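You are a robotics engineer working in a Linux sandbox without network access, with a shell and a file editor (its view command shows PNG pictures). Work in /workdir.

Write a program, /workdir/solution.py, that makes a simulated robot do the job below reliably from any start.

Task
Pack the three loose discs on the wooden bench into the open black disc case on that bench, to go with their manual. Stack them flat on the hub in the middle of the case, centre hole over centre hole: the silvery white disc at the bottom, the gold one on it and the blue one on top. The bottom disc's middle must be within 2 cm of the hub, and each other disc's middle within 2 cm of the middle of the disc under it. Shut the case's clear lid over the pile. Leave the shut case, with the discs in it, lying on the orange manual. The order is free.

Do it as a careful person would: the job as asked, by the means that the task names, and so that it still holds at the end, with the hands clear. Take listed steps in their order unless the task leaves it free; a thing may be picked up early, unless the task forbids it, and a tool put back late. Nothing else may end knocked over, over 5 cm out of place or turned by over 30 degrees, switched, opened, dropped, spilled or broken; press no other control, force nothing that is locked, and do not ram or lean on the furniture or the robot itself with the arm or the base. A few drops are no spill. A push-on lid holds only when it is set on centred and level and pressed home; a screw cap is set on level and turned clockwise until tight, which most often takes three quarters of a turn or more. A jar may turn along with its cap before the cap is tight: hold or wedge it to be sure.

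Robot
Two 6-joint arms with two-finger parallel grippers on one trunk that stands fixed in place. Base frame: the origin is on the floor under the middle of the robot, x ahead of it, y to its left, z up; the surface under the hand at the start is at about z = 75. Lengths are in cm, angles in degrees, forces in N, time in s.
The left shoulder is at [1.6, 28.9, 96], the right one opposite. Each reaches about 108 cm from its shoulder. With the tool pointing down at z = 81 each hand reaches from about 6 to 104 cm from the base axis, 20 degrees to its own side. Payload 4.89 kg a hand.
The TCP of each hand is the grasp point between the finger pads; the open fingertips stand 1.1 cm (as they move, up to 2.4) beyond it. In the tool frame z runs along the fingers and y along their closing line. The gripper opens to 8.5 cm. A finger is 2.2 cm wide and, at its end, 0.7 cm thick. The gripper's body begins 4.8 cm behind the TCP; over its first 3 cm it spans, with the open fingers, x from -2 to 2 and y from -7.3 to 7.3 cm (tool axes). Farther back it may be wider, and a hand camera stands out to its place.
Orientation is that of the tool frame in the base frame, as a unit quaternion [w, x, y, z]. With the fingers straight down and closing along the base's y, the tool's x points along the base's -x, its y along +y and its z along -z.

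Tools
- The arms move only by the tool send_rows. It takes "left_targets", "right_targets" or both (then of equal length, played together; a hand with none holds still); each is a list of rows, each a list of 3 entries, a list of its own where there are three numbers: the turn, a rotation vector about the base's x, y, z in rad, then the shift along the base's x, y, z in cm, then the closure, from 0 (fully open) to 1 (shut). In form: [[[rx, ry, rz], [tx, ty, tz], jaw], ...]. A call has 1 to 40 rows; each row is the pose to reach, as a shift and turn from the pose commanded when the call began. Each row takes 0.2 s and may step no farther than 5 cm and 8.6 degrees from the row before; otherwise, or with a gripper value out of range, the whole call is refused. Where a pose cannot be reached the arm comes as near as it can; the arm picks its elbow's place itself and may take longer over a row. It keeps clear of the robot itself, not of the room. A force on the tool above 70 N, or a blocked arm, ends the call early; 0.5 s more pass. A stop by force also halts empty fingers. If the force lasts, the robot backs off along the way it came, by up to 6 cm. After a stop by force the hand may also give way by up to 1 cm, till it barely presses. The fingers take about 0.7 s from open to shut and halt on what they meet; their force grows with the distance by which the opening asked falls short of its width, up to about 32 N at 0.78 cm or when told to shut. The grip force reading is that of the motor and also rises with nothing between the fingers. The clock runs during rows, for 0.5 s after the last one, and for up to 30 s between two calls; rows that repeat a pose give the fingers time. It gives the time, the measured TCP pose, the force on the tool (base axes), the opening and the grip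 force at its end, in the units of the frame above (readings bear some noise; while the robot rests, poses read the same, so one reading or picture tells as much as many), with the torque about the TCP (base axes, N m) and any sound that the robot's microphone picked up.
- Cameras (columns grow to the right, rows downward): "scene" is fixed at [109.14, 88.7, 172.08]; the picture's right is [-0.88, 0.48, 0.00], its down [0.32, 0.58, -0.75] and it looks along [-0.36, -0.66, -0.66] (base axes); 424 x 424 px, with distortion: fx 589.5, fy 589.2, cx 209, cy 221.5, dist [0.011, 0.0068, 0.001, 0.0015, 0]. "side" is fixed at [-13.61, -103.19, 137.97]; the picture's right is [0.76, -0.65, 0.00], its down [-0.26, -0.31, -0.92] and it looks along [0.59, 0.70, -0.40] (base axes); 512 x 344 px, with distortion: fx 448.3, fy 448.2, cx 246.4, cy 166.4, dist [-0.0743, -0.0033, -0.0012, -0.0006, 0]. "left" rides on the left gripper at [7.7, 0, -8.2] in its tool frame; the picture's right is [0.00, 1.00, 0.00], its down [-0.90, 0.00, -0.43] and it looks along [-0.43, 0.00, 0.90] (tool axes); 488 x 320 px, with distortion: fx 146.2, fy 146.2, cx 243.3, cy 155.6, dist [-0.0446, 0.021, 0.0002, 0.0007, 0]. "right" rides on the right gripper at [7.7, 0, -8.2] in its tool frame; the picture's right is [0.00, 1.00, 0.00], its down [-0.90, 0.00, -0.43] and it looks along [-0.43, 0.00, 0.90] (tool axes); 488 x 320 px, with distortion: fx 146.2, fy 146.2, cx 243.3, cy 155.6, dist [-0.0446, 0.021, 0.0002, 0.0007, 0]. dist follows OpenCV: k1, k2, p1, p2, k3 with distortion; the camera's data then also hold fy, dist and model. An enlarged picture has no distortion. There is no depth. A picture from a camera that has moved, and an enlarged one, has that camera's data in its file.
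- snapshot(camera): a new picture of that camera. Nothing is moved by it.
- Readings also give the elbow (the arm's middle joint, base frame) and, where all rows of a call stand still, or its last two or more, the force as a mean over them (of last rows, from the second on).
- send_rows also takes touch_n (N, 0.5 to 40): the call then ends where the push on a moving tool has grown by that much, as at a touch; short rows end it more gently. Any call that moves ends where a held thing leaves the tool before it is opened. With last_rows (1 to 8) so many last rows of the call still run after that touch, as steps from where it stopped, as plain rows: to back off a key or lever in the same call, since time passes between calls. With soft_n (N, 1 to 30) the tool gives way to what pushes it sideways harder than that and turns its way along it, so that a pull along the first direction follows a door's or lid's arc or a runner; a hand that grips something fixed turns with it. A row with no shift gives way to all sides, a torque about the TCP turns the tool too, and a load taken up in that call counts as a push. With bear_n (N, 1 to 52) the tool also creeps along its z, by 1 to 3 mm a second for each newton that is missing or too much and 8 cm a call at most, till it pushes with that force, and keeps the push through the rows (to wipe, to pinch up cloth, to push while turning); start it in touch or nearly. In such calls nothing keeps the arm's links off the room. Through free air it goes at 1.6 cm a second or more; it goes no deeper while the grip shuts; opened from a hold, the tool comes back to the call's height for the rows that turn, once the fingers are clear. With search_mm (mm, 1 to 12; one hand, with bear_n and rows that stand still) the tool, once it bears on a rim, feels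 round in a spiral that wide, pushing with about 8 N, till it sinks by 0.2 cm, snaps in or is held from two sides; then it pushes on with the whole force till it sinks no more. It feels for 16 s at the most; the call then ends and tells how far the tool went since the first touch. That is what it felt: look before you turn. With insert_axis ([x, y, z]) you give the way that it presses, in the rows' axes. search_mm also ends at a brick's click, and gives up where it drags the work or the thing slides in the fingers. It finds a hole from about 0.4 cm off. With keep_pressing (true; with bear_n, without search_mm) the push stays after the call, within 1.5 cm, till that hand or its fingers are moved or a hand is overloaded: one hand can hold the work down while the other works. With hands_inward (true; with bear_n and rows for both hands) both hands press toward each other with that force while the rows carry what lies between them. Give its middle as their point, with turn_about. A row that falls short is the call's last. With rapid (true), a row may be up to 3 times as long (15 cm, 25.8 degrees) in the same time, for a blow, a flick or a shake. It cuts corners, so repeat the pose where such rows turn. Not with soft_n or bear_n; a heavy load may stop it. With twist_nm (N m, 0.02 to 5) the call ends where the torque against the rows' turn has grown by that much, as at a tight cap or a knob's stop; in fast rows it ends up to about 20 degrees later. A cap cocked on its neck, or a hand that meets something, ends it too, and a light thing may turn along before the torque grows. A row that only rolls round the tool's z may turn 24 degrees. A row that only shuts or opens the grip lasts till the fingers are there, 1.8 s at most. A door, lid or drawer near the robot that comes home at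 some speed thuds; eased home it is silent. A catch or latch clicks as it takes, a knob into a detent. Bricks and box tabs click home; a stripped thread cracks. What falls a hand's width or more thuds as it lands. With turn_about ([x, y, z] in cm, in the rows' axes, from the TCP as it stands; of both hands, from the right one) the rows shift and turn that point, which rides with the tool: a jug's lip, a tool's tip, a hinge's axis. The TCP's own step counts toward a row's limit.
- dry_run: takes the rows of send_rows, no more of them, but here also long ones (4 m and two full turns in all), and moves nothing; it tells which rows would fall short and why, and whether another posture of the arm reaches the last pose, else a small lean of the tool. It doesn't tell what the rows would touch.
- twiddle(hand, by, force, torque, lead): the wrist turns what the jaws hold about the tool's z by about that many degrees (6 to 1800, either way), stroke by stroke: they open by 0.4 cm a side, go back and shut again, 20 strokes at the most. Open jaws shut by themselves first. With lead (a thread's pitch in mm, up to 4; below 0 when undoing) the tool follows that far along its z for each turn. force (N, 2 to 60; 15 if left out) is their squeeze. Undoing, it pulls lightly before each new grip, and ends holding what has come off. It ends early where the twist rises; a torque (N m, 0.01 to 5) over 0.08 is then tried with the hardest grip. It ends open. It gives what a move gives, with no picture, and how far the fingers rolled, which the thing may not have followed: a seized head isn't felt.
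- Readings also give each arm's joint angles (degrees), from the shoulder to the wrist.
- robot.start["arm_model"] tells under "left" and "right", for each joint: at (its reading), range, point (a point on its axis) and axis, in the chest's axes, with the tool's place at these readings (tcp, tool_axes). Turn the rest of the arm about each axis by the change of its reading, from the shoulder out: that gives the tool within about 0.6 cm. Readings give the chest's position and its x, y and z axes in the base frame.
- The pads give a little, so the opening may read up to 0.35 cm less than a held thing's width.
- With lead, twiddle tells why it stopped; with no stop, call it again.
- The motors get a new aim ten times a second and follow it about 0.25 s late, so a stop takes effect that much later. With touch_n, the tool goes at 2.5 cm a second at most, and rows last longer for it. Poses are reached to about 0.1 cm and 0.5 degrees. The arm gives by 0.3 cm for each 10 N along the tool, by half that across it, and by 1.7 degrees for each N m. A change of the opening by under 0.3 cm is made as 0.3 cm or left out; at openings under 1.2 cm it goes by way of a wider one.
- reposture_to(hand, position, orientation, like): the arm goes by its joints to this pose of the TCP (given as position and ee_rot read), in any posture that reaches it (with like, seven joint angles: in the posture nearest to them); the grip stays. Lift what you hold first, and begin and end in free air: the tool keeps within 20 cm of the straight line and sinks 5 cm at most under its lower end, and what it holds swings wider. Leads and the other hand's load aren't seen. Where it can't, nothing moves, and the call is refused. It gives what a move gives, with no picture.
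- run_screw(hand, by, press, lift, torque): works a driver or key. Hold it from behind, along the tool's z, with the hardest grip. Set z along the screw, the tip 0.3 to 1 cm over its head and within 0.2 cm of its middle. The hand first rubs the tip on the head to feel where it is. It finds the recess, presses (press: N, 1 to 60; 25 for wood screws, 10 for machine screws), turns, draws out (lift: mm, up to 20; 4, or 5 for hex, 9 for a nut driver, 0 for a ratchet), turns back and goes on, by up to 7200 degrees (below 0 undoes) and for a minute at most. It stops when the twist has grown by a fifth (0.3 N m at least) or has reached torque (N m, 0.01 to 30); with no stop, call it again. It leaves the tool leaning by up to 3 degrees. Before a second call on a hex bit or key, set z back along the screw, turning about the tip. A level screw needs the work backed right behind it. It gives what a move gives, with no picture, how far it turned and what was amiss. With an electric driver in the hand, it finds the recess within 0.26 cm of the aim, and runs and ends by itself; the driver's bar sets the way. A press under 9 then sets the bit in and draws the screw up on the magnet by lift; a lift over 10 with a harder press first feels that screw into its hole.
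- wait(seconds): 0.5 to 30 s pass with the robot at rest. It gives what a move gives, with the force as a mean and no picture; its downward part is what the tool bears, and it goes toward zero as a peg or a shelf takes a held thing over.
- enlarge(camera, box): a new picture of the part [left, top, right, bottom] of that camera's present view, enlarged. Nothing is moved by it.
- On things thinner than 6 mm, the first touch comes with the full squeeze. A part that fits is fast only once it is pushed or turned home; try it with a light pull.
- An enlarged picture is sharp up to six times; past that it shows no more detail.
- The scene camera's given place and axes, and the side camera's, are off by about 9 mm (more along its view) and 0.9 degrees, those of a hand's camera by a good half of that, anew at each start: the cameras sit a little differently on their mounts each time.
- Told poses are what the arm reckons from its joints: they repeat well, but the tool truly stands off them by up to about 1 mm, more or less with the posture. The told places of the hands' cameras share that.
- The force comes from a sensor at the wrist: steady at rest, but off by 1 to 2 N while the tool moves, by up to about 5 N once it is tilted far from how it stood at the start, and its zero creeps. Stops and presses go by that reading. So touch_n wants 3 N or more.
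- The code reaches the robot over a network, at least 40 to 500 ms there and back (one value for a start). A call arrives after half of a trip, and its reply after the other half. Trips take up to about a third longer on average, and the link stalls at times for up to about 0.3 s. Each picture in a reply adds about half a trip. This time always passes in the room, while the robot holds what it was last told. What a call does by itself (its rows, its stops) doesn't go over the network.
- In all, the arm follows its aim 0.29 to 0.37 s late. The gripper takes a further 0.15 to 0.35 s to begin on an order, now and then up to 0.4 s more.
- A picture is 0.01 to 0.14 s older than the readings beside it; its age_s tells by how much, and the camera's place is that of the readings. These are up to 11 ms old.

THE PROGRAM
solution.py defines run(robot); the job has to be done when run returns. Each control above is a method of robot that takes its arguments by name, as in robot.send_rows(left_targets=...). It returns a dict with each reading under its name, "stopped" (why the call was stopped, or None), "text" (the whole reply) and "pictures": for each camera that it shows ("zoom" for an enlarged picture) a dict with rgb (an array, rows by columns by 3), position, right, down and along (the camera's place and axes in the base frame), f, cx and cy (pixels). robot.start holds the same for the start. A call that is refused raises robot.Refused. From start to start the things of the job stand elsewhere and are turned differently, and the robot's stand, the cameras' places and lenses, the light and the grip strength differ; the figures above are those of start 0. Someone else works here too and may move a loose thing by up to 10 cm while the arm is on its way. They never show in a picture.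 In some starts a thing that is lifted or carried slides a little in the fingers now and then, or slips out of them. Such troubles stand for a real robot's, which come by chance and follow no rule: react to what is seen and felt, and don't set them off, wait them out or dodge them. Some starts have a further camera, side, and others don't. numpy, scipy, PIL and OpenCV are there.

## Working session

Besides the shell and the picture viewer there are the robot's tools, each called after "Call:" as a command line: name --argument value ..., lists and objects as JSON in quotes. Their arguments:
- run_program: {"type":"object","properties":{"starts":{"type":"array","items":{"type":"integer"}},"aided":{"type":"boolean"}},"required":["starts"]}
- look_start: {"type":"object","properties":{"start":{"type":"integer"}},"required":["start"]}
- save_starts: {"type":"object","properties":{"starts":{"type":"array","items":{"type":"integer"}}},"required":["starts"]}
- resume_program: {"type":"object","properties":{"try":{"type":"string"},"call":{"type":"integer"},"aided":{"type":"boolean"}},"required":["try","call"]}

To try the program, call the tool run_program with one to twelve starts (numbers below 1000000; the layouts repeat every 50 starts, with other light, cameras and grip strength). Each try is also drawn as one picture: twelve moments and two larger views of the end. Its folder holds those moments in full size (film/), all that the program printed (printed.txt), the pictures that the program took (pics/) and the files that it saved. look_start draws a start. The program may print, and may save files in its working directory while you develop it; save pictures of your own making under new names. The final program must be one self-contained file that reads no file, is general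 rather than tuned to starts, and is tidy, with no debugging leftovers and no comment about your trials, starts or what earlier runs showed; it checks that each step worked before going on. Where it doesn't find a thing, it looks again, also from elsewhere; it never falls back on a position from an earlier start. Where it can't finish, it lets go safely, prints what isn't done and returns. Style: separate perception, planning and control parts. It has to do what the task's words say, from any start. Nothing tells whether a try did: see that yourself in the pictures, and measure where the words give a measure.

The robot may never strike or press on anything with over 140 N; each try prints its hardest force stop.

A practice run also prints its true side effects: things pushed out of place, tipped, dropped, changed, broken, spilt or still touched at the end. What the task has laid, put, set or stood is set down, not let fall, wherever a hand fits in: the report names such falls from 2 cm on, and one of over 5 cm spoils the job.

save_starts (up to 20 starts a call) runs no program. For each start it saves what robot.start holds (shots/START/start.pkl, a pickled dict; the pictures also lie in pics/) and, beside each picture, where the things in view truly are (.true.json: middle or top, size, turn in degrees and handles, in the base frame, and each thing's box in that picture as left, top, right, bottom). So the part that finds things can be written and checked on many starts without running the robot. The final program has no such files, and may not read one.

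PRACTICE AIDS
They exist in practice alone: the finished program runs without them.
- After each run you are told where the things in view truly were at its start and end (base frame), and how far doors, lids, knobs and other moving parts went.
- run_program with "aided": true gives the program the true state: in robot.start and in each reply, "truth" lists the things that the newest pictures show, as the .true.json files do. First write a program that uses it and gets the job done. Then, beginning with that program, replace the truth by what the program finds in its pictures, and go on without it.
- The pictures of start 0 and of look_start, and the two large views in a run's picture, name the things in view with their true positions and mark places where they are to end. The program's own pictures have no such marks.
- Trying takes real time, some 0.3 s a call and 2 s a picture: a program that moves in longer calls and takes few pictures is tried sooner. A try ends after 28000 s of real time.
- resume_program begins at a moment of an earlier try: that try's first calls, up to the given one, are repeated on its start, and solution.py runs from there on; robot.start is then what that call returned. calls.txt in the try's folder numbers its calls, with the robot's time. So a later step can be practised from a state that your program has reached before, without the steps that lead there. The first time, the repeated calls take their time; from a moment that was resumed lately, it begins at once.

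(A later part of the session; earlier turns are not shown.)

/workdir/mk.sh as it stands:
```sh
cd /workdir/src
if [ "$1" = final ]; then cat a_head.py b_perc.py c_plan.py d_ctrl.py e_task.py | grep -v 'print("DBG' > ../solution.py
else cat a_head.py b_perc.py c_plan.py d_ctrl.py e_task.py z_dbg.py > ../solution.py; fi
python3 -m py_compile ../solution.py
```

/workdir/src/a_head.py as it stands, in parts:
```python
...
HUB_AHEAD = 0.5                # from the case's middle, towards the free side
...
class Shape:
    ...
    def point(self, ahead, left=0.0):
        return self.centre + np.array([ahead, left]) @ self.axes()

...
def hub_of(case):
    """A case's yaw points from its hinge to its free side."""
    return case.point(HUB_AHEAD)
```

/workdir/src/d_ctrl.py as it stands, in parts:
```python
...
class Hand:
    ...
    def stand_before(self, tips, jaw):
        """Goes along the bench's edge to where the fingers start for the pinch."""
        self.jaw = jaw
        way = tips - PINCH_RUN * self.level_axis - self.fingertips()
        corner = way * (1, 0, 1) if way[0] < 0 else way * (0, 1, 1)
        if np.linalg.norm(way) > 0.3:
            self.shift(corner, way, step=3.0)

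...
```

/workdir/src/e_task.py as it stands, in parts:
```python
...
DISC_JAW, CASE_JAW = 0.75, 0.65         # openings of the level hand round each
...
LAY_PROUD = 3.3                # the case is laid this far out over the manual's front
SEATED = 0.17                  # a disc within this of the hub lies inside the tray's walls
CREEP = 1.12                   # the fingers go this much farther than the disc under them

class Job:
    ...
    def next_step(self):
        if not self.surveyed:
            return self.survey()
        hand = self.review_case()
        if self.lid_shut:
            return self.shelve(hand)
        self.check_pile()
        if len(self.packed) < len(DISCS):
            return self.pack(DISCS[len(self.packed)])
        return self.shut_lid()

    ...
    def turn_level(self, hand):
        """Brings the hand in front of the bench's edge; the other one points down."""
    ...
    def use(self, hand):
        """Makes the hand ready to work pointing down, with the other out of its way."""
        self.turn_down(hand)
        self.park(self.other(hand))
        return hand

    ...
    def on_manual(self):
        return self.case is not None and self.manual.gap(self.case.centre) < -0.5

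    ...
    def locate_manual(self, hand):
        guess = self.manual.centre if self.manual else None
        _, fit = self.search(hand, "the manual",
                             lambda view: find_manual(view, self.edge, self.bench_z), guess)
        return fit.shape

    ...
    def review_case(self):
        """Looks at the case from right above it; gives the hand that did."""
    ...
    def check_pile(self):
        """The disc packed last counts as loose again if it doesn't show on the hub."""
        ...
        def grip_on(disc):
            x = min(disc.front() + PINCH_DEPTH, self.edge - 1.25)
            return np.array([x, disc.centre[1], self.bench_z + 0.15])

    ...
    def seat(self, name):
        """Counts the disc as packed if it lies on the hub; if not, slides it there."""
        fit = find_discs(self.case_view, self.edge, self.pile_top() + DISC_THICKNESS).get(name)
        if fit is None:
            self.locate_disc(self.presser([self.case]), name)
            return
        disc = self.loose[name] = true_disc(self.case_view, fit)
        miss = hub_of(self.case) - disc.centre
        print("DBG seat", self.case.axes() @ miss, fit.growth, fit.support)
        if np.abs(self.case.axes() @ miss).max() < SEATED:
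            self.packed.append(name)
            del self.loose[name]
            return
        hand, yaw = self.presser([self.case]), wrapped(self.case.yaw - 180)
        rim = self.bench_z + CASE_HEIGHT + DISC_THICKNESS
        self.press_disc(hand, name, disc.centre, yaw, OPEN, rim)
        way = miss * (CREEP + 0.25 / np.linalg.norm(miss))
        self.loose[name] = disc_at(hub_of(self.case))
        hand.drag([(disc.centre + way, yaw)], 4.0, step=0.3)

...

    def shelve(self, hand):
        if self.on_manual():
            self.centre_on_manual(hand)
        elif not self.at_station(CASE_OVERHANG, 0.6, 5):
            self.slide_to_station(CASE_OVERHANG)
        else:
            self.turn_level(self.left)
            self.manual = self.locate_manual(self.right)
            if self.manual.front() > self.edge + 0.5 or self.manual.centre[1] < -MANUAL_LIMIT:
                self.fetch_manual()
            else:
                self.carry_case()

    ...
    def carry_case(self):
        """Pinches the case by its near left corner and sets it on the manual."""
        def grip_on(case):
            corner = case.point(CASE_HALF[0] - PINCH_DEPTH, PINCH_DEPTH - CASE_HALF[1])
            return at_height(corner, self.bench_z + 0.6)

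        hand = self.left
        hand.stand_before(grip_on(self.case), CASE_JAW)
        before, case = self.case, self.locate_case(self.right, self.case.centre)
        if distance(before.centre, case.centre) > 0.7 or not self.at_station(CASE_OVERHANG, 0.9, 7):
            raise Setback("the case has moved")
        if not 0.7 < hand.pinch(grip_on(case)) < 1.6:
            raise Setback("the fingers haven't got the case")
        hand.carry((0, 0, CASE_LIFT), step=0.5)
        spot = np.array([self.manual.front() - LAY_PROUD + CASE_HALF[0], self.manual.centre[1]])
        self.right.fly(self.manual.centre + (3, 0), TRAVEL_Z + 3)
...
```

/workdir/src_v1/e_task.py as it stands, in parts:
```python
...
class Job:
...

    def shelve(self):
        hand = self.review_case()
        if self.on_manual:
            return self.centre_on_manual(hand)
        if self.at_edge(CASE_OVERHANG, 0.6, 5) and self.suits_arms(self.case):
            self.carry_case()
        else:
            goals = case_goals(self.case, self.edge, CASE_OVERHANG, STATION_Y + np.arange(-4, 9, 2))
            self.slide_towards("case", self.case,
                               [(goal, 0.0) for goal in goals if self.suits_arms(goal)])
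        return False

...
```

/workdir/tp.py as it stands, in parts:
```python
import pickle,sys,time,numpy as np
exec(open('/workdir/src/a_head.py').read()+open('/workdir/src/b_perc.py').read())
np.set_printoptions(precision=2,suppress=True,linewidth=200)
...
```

Call:
run_program --starts '[108,101,109,103]' --aided true

```text
start 108: the program ran to its end; ended at 416 s after 228 calls; force stops 0; side effects: none; picture: runs/015_start108/film.png
truly, at the start (base frame, cm): blank silver disc middle [59.6, 5.4, 75.1], turned 83.0 degrees; silver disc case top [60.5, -19.9, 75.4], turned 148.0 degrees; blank gold disc middle [69.5, 27.9, 75.1], turned 74.0 degrees; library disc middle [67.1, 44.5, 75.1], turned -169.0 degrees; silver disc case lid middle [66.7, -24.5, 82.6], turned to 100.0 degrees (shut 0.0, open 120.0); silver disc case middle [60.9, -20.2, 75.4], turned 143.0 degrees; manual middle [55.7, -40.0, 75.8], turned -90.0 degrees; rechargeable battery middle [81.0, -27.5, 75.7], turned -85.0 degrees; battery charger middle [84.7, -36.0, 76.4], turned -90.0 degrees; rechargeable battery middle [85.0, -27.5, 75.7], turned -97.0 degrees; top c piano key middle [84.2, -17.3, 78.0], turned to -0.0 degrees (shut 0.0, open 4.0); high b piano key middle [83.8, -15.2, 78.0], turned to -0.0 degrees (shut 0.0, open 4.0); metronome arm middle [94.0, -47.5, 88.5], turned to 0.0 degrees (shut 0.0, open 35.0); high a piano key middle [83.2, -12.9, 78.0], turned to -0.0 degrees (shut 0.0, open 4.0); high a sharp piano key middle [86.6, -14.0, 78.6], turned to -0.0 degrees (shut 0.0, open 4.0); high g piano key middle [83.2, -10.7, 78.0], turned to -0.0 degrees (shut 0.0, open 4.0)
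truly, at the end (base frame, cm): blank silver disc middle [55.1, -40.1, 77.1], turned 83.0 degrees; silver disc case top [55.0, -40.1, 77.0], turned -175.0 degrees; blank gold disc middle [55.0, -40.1, 77.2], turned 78.0 degrees; library disc middle [54.8, -40.2, 77.4], turned -168.0 degrees; silver disc case lid middle [54.8, -40.1, 77.6], turned to 0.4 degrees (shut 0.0, open 120.0); silver disc case middle [55.5, -40.1, 77.0], turned -180.0 degrees; manual middle [55.7, -40.0, 75.8], turned -90.0 degrees; rechargeable battery middle [81.0, -27.5, 75.7], turned -85.0 degrees; battery charger middle [84.7, -36.0, 76.4], turned -90.0 degrees; trinket dish middle [85.0, -47.0, 76.2], turned -90.0 degrees; tape volume knob middle [78.5, 23.3, 77.9], turned to 135.0 degrees (shut 0.0, open 270.0); rechargeable battery middle [85.0, -27.5, 75.7], turned -97.0 degrees; metronome arm middle [94.0, -47.5, 88.5], turned to 0.0 degrees (shut 0.0, open 35.0); tape stop key middle [81.3, 24.3, 80.2], slid to -0.0 (shut 0.0, open 0.4); low d piano key middle [83.2, 11.1, 78.0], turned to -0.0 degrees (shut 0.0, open 4.0); top c piano key middle [84.2, -17.3, 78.0], turned to -0.0 degrees (shut 0.0, open 4.0)
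truly, parts that move: silver disc case lid turns from 0 (shut) to 120 (open) degrees: 100 at the start, 0.4 to 100.2 on the way, 0.4 at the end; top c piano key turns from 0 (shut) to 4 (open) degrees: -0 at the start, -0 to -0 on the way, -0 at the end; high b piano key turns from 0 (shut) to 4 (open) degrees: -0 at the start, -0 to -0 on the way, -0 at the end; metronome arm turns from 0 (shut) to 35 (open) degrees: 0 at the start, 0 to 0 on the way, 0 at the end; high a piano key turns from 0 (shut) to 4 (open) degrees: -0 at the start, -0 to -0 on the way, -0 at the end; high a sharp piano key turns from 0 (shut) to 4 (open) degrees: -0 at the start, -0 to -0 on the way, -0 at the end; high g piano key turns from 0 (shut) to 4 (open) degrees: -0 at the start, -0 to -0 on the way, -0 at the end; tape stop key slides from 0 (shut) to 4 (open) mm: -0 at the start, -0 to -0 on the way, -0 at the end
The discs are in the shut case, which lies on the manual. real 374

start 101: the program ran to its end; ended at 413 s after 235 calls; force stops 0; side effects: none; picture: runs/015_start101/film.png
truly, at the start (base frame, cm): blank silver disc middle [67.6, 1.1, 75.1], turned 54.0 degrees; silver disc case top [66.6, -31.8, 75.4], turned -23.0 degrees; blank gold disc middle [66.5, 18.4, 75.1], turned 27.0 degrees; library disc middle [64.8, 34.0, 75.1], turned -102.0 degrees; silver disc case lid middle [59.8, -28.1, 82.6], turned to 100.0 degrees (shut 0.0, open 120.0); silver disc case middle [66.2, -31.5, 75.4], turned -28.0 degrees; manual middle [55.7, -50.0, 75.8], turned -90.0 degrees; tape stop key middle [81.3, 14.3, 80.2], slid to -0.0 (shut 0.0, open 0.4); tape play key middle [81.3, 18.5, 80.2], slid to -0.0 (shut 0.0, open 0.4); tape rewind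 key middle [81.3, 22.7, 80.2], slid to -0.0 (shut 0.0, open 0.4); low d piano key middle [83.2, 1.1, 78.0], turned to -0.0 degrees (shut 0.0, open 4.0); low c piano key middle [83.8, 3.4, 78.0], turned to -0.0 degrees (shut 0.0, open 4.0); low e piano key middle [83.8, -1.3, 78.0], turned to -0.0 degrees (shut 0.0, open 4.0); low f piano key middle [83.8, -3.2, 78.0], turned to -0.0 degrees (shut 0.0, open 4.0); low g piano key middle [83.2, -5.5, 78.0], turned to -0.0 degrees (shut 0.0, open 4.0); low c sharp piano key middle [86.6, 2.2, 78.6], turned to -0.0 degrees (shut 0.0, open 4.0)
truly, at the end (base frame, cm): blank silver disc middle [55.0, -50.0, 77.1], turned 50.0 degrees; silver disc case top [55.0, -50.1, 77.0], turned -176.0 degrees; blank gold disc middle [55.0, -50.1, 77.2], turned 26.0 degrees; library disc middle [55.1, -50.1, 77.3], turned -105.0 degrees; silver disc case lid middle [54.7, -50.1, 77.5], turned to -0.0 degrees (shut 0.0, open 120.0); silver disc case middle [55.5, -50.1, 77.0], turned 179.0 degrees; manual middle [55.7, -50.0, 75.8], turned -90.0 degrees; rechargeable battery middle [81.0, -37.5, 75.7], turned -85.0 degrees; battery charger middle [84.7, -46.0, 76.4], turned -90.0 degrees; tape volume knob middle [78.5, 13.3, 77.9], turned to 135.0 degrees (shut 0.0, open 270.0); trinket dish middle [85.0, -57.0, 76.2], turned -90.0 degrees; rear contact spring middle [86.6, -43.5, 77.3], slid to -0.0 (shut 0.0, open 0.4); rechargeable battery middle [85.0, -37.5, 75.7], turned -97.0 degrees; tape stop key middle [81.3, 14.3, 80.2], slid to -0.0 (shut 0.0, open 0.4); tape play key middle [81.3, 18.5, 80.2], slid to -0.0 (shut 0.0, open 0.4); metronome arm middle [94.0, -57.5, 88.5], turned to 0.0 degrees (shut 0.0, open 35.0)
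truly, parts that move: silver disc case lid turns from 0 (shut) to 120 (open) degrees: 100 at the start, -0 to 100.6 on the way, -0 at the end; tape stop key slides from 0 (shut) to 4 (open) mm: -0 at the start, -0 to -0 on the way, -0 at the end; tape play key slides from 0 (shut) to 4 (open) mm: -0 at the start, -0 to -0 on the way, -0 at the end; tape rewind key slides from 0 (shut) to 4 (open) mm: -0 at the start, -0 to -0 on the way, -0 at the end; low d piano key turns from 0 (shut) to 4 (open) degrees: -0 at the start, -0 to -0 on the way, -0 at the end; low c piano key turns from 0 (shut) to 4 (open) degrees: -0 at the start, -0 to -0 on the way, -0 at the end; low e piano key turns from 0 (shut) to 4 (open) degrees: -0 at the start, -0 to -0 on the way, -0 at the end; low f piano key turns from 0 (shut) to 4 (open) degrees: -0 at the start, -0 to -0 on the way, -0 at the end
The discs are in the shut case, which lies on the manual. real 361

start 109: the program ran to its end; ended at 493 s after 230 calls; force stops 0; side effects: none; picture: runs/015_start109/film.png
truly, at the start (base frame, cm): blank silver disc middle [73.1, -1.8, 75.1], turned 93.0 degrees; silver disc case top [71.0, -24.2, 75.4], turned 112.0 degrees; blank gold disc middle [69.4, 17.2, 75.1], turned -3.0 degrees; library disc middle [75.4, 34.9, 75.1], turned 133.0 degrees; silver disc case lid middle [73.2, -31.6, 82.6], turned to 100.0 degrees (shut 0.0, open 120.0); silver disc case middle [71.1, -24.7, 75.4], turned 107.0 degrees; manual middle [65.7, -50.0, 75.8], turned -90.0 degrees; tape volume knob middle [88.5, 13.3, 77.9], turned to 135.0 degrees (shut 0.0, open 270.0); tape play key middle [91.3, 18.5, 80.2], slid to -0.0 (shut 0.0, open 0.4); tape stop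 key middle [91.3, 14.3, 80.2], slid to -0.0 (shut 0.0, open 0.4); tape rewind key middle [91.3, 22.7, 80.2], slid to -0.0 (shut 0.0, open 0.4); main fader middle [91.7, 32.8, 80.2], slid to 0.0 (shut 0.0, open 6.0); low c piano key middle [93.8, 3.4, 78.0], turned to -0.0 degrees (shut 0.0, open 4.0); tape fader middle [91.7, 38.0, 80.2], slid to 0.0 (shut 0.0, open 6.0); low d piano key middle [93.2, 1.1, 78.0], turned to -0.0 degrees (shut 0.0, open 4.0); tape player lid middle [98.8, 18.5, 80.1], turned to -0.0 degrees (shut 0.0, open 90.0)
truly, at the end (base frame, cm): blank silver disc middle [65.0, -50.1, 77.1], turned 96.0 degrees; silver disc case top [65.0, -50.1, 77.0], turned -175.0 degrees; blank gold disc middle [65.1, -50.1, 77.2], turned -2.0 degrees; library disc middle [65.2, -50.1, 77.3], turned 137.0 degrees; silver disc case lid middle [64.8, -50.1, 77.5], turned to -0.0 degrees (shut 0.0, open 120.0); silver disc case middle [65.5, -50.1, 77.0], turned -180.0 degrees; manual middle [65.7, -50.0, 75.8], turned -90.0 degrees; front contact spring middle [93.9, -43.5, 77.3], slid to -0.0 (shut 0.0, open 0.4); rechargeable battery middle [91.0, -37.5, 75.7], turned -85.0 degrees; battery charger middle [94.8, -46.0, 76.4], turned -90.0 degrees; tape volume knob middle [88.5, 13.3, 77.9], turned to 135.0 degrees (shut 0.0, open 270.0); trinket dish middle [95.0, -57.0, 76.2], turned -90.0 degrees; rear contact spring middle [96.6, -43.5, 77.3], slid to -0.0 (shut 0.0, open 0.4); rechargeable battery middle [95.0, -37.5, 75.7], turned -97.0 degrees; tape stop key middle [91.3, 14.3, 80.2], slid to -0.0 (shut 0.0, open 0.4); tape play key middle [91.3, 18.5, 80.2], slid to -0.0 (shut 0.0, open 0.4)
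truly, parts that move: silver disc case lid turns from 0 (shut) to 120 (open) degrees: 100 at the start, -0 to 100.3 on the way, -0 at the end; tape volume knob turns from 0 (shut) to 270 (open) degrees: 135 at the start, 135 to 135 on the way, 135 at the end; tape play key slides from 0 (shut) to 4 (open) mm: -0 at the start, -0 to -0 on the way, -0 at the end; tape stop key slides from 0 (shut) to 4 (open) mm: -0 at the start, -0 to -0 on the way, -0 at the end; tape rewind key slides from 0 (shut) to 4 (open) mm: -0 at the start, -0 to -0 on the way, -0 at the end; main fader slides from 0 (shut) to 60 (open) mm: 0 at the start, 0 to 0 on the way, 0 at the end; low c piano key turns from 0 (shut) to 4 (open) degrees: -0 at the start, -0 to -0 on the way, -0 at the end; tape fader slides from 0 (shut) to 60 (open) mm: 0 at the start, 0 to 0 on the way, 0 at the end
Setback: the silver disc has moved | The discs are in the shut case, which lies on the manual. real 426

start 103: the program ran to its end; ended at 502 s after 258 calls; force stops 0; side effects: none; picture: runs/015_start103/film.png
truly, at the start (base frame, cm): blank silver disc middle [71.5, 6.9, 75.1], turned 85.0 degrees; silver disc case top [65.9, -22.3, 75.4], turned 92.0 degrees; blank gold disc middle [65.6, 21.9, 75.1], turned -58.0 degrees; library disc middle [62.3, 44.2, 75.1], turned 157.0 degrees; silver disc case lid middle [65.5, -30.0, 82.6], turned to 100.0 degrees (shut 0.0, open 120.0); silver disc case middle [65.9, -22.8, 75.4], turned 87.0 degrees; manual middle [60.7, -45.0, 75.8], turned -90.0 degrees; tape volume knob middle [83.5, 18.3, 77.9], turned to 135.0 degrees (shut 0.0, open 270.0); rechargeable battery middle [86.0, -32.5, 75.7], turned -85.0 degrees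; front contact spring middle [88.9, -38.5, 77.3], slid to -0.0 (shut 0.0, open 0.4); tape stop key middle [86.3, 19.3, 80.2], slid to -0.0 (shut 0.0, open 0.4); tape play key middle [86.3, 23.5, 80.2], slid to -0.0 (shut 0.0, open 0.4); battery charger middle [89.7, -41.0, 76.4], turned -90.0 degrees; tape rewind key middle [86.3, 27.7, 80.2], slid to -0.0 (shut 0.0, open 0.4); rear contact spring middle [91.6, -38.5, 77.3], slid to -0.0 (shut 0.0, open 0.4); rechargeable battery middle [90.0, -32.5, 75.7], turned -97.0 degrees
truly, at the end (base frame, cm): blank silver disc middle [60.1, -45.0, 77.1], turned 88.0 degrees; silver disc case top [60.1, -45.0, 77.0], turned -176.0 degrees; blank gold disc middle [60.1, -45.0, 77.2], turned -54.0 degrees; library disc middle [60.2, -45.1, 77.3], turned 162.0 degrees; silver disc case lid middle [59.8, -45.0, 77.5], turned to -0.0 degrees (shut 0.0, open 120.0); silver disc case middle [60.6, -45.0, 77.0], turned 179.0 degrees; manual middle [60.7, -45.0, 75.8], turned -90.0 degrees; front contact spring middle [88.9, -38.5, 77.3], slid to -0.0 (shut 0.0, open 0.4); rechargeable battery middle [86.0, -32.5, 75.7], turned -85.0 degrees; battery charger middle [89.7, -41.0, 76.4], turned -90.0 degrees; tape volume knob middle [83.5, 18.3, 77.9], turned to 135.0 degrees (shut 0.0, open 270.0); trinket dish middle [90.0, -52.0, 76.2], turned -90.0 degrees; rear contact spring middle [91.6, -38.5, 77.3], slid to -0.0 (shut 0.0, open 0.4); rechargeable battery middle [90.0, -32.5, 75.7], turned -97.0 degrees; tape stop key middle [86.3, 19.3, 80.2], slid to -0.0 (shut 0.0, open 0.4); metronome arm middle [99.0, -52.5, 88.5], turned to 0.0 degrees (shut 0.0, open 35.0)
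truly, parts that move: silver disc case lid turns from 0 (shut) to 120 (open) degrees: 100 at the start, -0 to 100.3 on the way, -0 at the end; tape volume knob turns from 0 (shut) to 270 (open) degrees: 135 at the start, 135 to 135 on the way, 135 at the end; front contact spring slides from 0 (shut) to 4 (open) mm: -0 at the start, -0 to -0 on the way, -0 at the end; tape stop key slides from 0 (shut) to 4 (open) mm: -0 at the start, -0 to -0 on the way, -0 at the end; tape play key slides from 0 (shut) to 4 (open) mm: -0 at the start, -0 to -0 on the way, -0 at the end; tape rewind key slides from 0 (shut) to 4 (open) mm: -0 at the start, -0 to -0 on the way, -0 at the end; rear contact spring slides from 0 (shut) to 4 (open) mm: -0 at the start, -0 to -0 on the way, -0 at the end; main fader slides from 0 (shut) to 60 (open) mm: 0 at the start, 0 to 0 on the way, 0 at the end
Setback: the gold disc has moved | Setback: the case has moved | The discs are in the shut case, which lies on the manual. real 434
```

```bash
cd /workdir; for r in 109 103; do grep -B5 "Setback" runs/015_start$r/log.txt | grep -v -E '^[0-9]+ (snap|enla)' | sed 's/ F\[[^]]*\]//; s/pack.bring_to_edge.//' | cut -c1-170; done; echo; grep -h -E "DBG (seat|lid|disc corr|over|track|case top|unpack)" runs/015_start108/log.txt | cut -c8-100; grep -E "seat/drag" runs/015_start108/log.txt | sed 's/ F\[[^]]*\]//' | cut -c1-150; echo; grep -h "DBG press" runs/015_*/log.txt | awk '{printf "%.2f(%s,%s) ", $6/$7,$8,$9}'; echo;  grep -h "DBG confirm" runs/015_*/log.txt | awk '{printf "%d:%.2f(%s,%s) ", $4,$6/$7,$8,$9}'
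```

```text
29 send pack/slide_to_station/slide_towards/slide_disc/press_disc/fly t63 l n6 p[72.75,-1.98,95.06] w3.36
30 send pack/slide_to_station/slide_towards/slide_disc/press_disc/touch/sink t66 l n7 p[72.74,-1.99,78.58] w3.36 <S ([70.4,2.4,75.1],94.0,0)>
31 send pack/slide_to_station/slide_towards/slide_disc/press_disc/touch/descend_to_touch t68 l n8 p[72.74,-2.02,77.57] w3.36 TOUCH
## DBG press disc 75.25 0.16 0.45 -0.70 0.48
## Setback: the silver disc has moved
91 send slide_towards/slide_disc/press_disc/fly t180 l n6 p[66.14,22.02,95.0] w3.4
92 send slide_towards/slide_disc/press_disc/touch/sink t182 l n7 p[66.06,22.03,78.51] w3.4 <G ([72.2,23.4,75.1],-60.0,0)>
93 send slide_towards/slide_disc/press_disc/touch/descend_to_touch t184 l n8 p[66.07,22.01,77.46] w3.4 TOUCH
## DBG press disc 75.14 0.19 0.39 0.09 0.66
## Setback: the gold disc has moved
--
214 send shelve/carry_case/stand_before/shift t425 l n10 p[50.86,-5.28,75.59] w2.96
215 send shelve/carry_case/locate_case/search/look/fly t429 r n12 p[63.21,-13.99,95.05] w8.47
## DBG case 3.75 0.92 -0.11 [ 59.09 -14.38] 171.87
## Setback: the case has moved

case top error -0.02
disc correction [-0.03 -0.02]
seat [-3.85  0.07] 0.12 1.00
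seat [ 0.08 -0.02] 0.02 1.00
disc correction [ 0.12 -0.08]
seat [-3.81  0.08] 0.07 1.00
seat [ 0.02 -0.  ] 0.03 1.00
disc correction [ 0.15 -0.14]
seat [-3.77 -0.01] 0.05 1.00
seat [-0.16 -0.03] 0.09 1.00
lid 0.03 True
case top error 0.03
over manual [0.06 0.07] (array([-0.25, -0.09]), 0.7291666666666666, np.float64(-0.20081407035
track [ 0.06 -0.03] [-2.68 -0.  ]
case top error 0.01
track [ 0.06 -0.13] [-0.18 -0.06]
84 send pack/seat/drag t152 l n17 p[58.24,-14.15,76.83] w8.5 <S ([57.7,-14.3,75.5],83.0,0)>
128 send pack/seat/drag t231 l n17 p[58.29,-14.14,76.81] w8.5 <S ([57.8,-14.3,75.5],83.0,0)> <G ([57.7,-14.3,75.6],77.0,0)>
172 send pack/seat/drag t314 l n17 p[58.26,-14.17,76.92] w8.5 <B ([57.5,-14.3,75.8],-169.0,1)>

0.98(0.07,0.13) 0.98(0.04,0.07) 0.97(0.08,0.11) 1.00(0.07,0.11) 1.00(0.06,0.11) 0.96(0.06,0.12) 0.97(0.10,0.19) 1.00(0.04,0.06) 0.96(0.04,0.07) 1.00(0.08,0.11) 1.00(0.05,0.08) 1.00(0.05,0.07) 0.94(0.08,0.10) 0.49(0.09,0.66) 1.00(0.07,0.13) 0.95(0.06,0.09) 0.92(0.09,0.15) 0.90(0.02,0.01) 0.95(0.05,0.07) 0.94(0.10,0.10) 0.98(0.07,0.11) 0.98(0.07,0.07) 0.98(0.12,0.14) 0.98(0.06,0.09) 0.98(0.08,0.10) 0.95(0.13,0.19) 1.00(0.05,0.10) 0.98(0.06,0.13) 0.98(0.11,0.17) 0.36(-0.70,0.48) 0.96(-0.03,0.10) 0.98(-0.01,0.06) 0.95(-0.01,0.18) 1.00(-0.01,0.06) 0.95(-0.00,0.14) 1.00(-0.02,0.10) 0.96(-0.02,0.09) 0.95(0.01,0.19) 
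90:0.88(-0.02,0.10) 86:0.92(-0.04,0.09) 81:0.96(-0.08,0.11) 76:0.98(-0.05,0.09) 77:0.83(-0.18,0.04) 78:0.93(-0.19,0.12) 90:0.85(-0.23,0.06) 85:0.85(-0.17,0.02) 82:0.85(-0.11,0.07) 76:1.00(-0.08,0.11) 77:0.85(-0.22,0.10) 77:0.75(-0.22,0.10) 78:0.88(-0.18,0.09) 90:0.77(-0.22,0.11) 86:0.84(-0.06,0.06) 81:0.96(-0.06,0.08) 76:0.98(-0.01,0.14) 77:0.95(-0.19,0.09) 78:0.83(-0.16,0.13) 90:0.89(-0.20,0.08) 86:0.97(-0.13,0.01) 81:0.98(-0.09,0.08) 76:0.97(-0.03,0.06) 77:0.95(-0.20,0.13) 78:0.95(-0.16,0.13) 
```

```bash
cd /workdir; grep -E "^(19[0-9]|2[01][0-9]) send|DBG (case|conf)" runs/015_start103/log.txt | tail -n +22 | sed -e 's/<[SGB] ([^>]*>//g; s/ send / /; s/review_case\///; s/slide_to_station.slide_towards.//' | cut -c1-170 | sed -n '1,32p'
```

```text
190 shut_lid/fly t369 l n10 p[77.65,-10.96,86.69] F[0.3,0.4,0.4] w0.0
191 shut_lid t374 l n21 p[58.72,-10.65,81.13] F[-0.3,-0.2,0.2] w0.0 <L 12>
192 shut_lid t376 l n6 p[58.38,-10.57,78.61] F[0.5,0.2,0.7] w0.0 heard: click <L 0>
193 shut_lid/descend_to_touch t378 l n5 p[58.4,-10.55,78.41] F[-0.3,-0.1,1.7] w0.0 TOUCH 
194 locate_case/search/look/fly t381 l n12 p[66.67,-13.99,94.95] F[-0.6,-0.3,0.3] w8.53
## DBG case 5.75 0.82 -0.12 [ 63.61 -13.98] 175.89
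197 shelve/slide_case/fly t384 l n6 p[63.09,-13.94,95.06] F[0.0,-0.1,0.4] w8.53
198 shelve/slide_case/touch/sink t386 l n7 p[63.12,-13.94,78.19] F[0.4,-0.1,0.6] w8.53
199 shelve/slide_case/touch/descend_to_touch t389 l n7 p[63.13,-13.97,77.13] F[-0.6,0.1,2.3] w8.53 TOUCH <C ([63.7,-14.1,75.4],175.0,0)>
## DBG case top error 0.01
## DBG confirm 77.13 75.00 0.34 0.40 -0.22 0.10
201 shelve/slide_case/drag t392 l n10 p[59.66,-14.01,77.1] F[1.6,-0.4,5.8] w8.57    <C ([60.2,-14.1,75.4],179.0,0)>
202 locate_case/search/look/fly t395 l n10 p[62.91,-13.95,94.75] F[-0.1,-0.2,0.5] w8.53   <C ([60.2,-14.0,75.4],179.0,0)>
## DBG case -5.39 0.90 -0.09 [ 60.15 -13.95] -0.18
205 shelve/turn_level/turn_down/park/fly t400 l n20 p[54.79,45.02,104.95] F[0.0,-0.1,1.1] w8.53
206 shelve/turn_level/turn_down/shift t403 r n9 p[50.64,-20.7,99.96] F[0.8,-2.5,2.0] w1.67    <C ([59.2,-14.5,75.4],172.0,0)>
208 shelve/turn_level/park/fly t410 r n6 p[54.73,-44.94,104.96] F[0.0,-0.7,-0.1] w8.47
209 shelve/turn_level/fly t413 l n10 p[49.93,24.96,107.99] F[-0.2,0.3,0.2] w8.53
211 shelve/turn_level t419 l n12 p[50.7,14.28,75.53] F[0.9,1.4,0.3] w2.18
212 shelve/locate_manual/search/look/fly t422 r n8 p[63.51,-44.66,94.97] F[-0.7,-0.5,0.2] w8.47
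214 shelve/carry_case/stand_before/shift t425 l n10 p[50.86,-5.28,75.59] F[0.8,1.3,0.4] w2.96
215 shelve/carry_case/locate_case/search/look/fly t429 r n12 p[63.21,-13.99,95.05] F[-0.2,-0.6,0.7] w8.47
## DBG case 3.75 0.92 -0.11 [ 59.09 -14.38] 171.87
218 presser/use/park/stand_before/shift t433 l n10 p[50.69,14.19,75.67] F[1.0,0.6,0.4] w2.96
219 locate_case/search/look/fly t435 r n6 p[62.06,-14.35,94.97] F[0.0,-1.1,0.2] w8.47
## DBG case 3.46 0.91 -0.12 [ 59.08 -14.43] 171.93
## DBG case top error 0.01
## DBG confirm 77.13 75.00 0.33 0.44 -0.22 0.10
## DBG case 4.28 0.86 -0.13 [ 60.06 -14.04] 180.17
## DBG case 3.82 0.90 -0.12 [ 60.05 -14.03] -179.69
## DBG case 4.33 0.95 -0.13 [ 58.06 -44.87] -179.89
## DBG case top error 0.00
```

```bash
cd /workdir; cat > sub.py <<'E'
def sub(p,a,b):
    p='/workdir/src/'+{'a':'a_head','b':'b_perc','c':'c_plan','d':'d_ctrl','e':'e_task','z':'z_dbg'}[p]+'.py'
    s=open(p).read(); assert s.count(a)==1,(p,a,s.count(a)); open(p,'w').write(s.replace(a,b))
E
python3 - <<'E'
from sub import sub
sub('e','''        hand = self.review_case()
        if self.lid_shut:
            return self.shelve(hand)
        self.check_pile()
''','''        if self.lid_shut:
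            return self.shelve()
        self.review_case()
        self.check_pile()
''')
sub('e','''    def shelve(self, hand):
        if self.on_manual():''','''    def shelve(self):
        self.turn_level(self.left)
        hand = self.review_case()
        if self.on_manual():''')
sub('e','''            self.turn_level(self.left)
            self.manual = self.locate_manual(self.right)''','''            self.manual = self.locate_manual(self.use(self.right))''')
sub('e','''        hand = self.left
        hand.stand_before(grip_on(self.case), CASE_JAW)''','''        hand = self.turn_level(self.left)
        hand.stand_before(grip_on(self.case), CASE_JAW)''')
sub('e','''SEATED = 0.17                  # a disc within this of the hub lies inside the tray's walls
''','''SEATED = 0.15                  # a disc within this of its seat lies inside the tray's walls
SEAT_BEHIND = 0.08             # the seat is this far behind the hub, against the spine
''')
sub('e','''        miss = hub_of(self.case) - disc.centre
''','''        miss = self.case.point(HUB_AHEAD - SEAT_BEHIND) - disc.centre
''')
sub('e',"way = miss * (CREEP + 0.25 / np.linalg.norm(miss))","way = miss * (CREEP + 0.4 / np.linalg.norm(miss))")
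E
bash mk.sh
```

```text
(no output)
```

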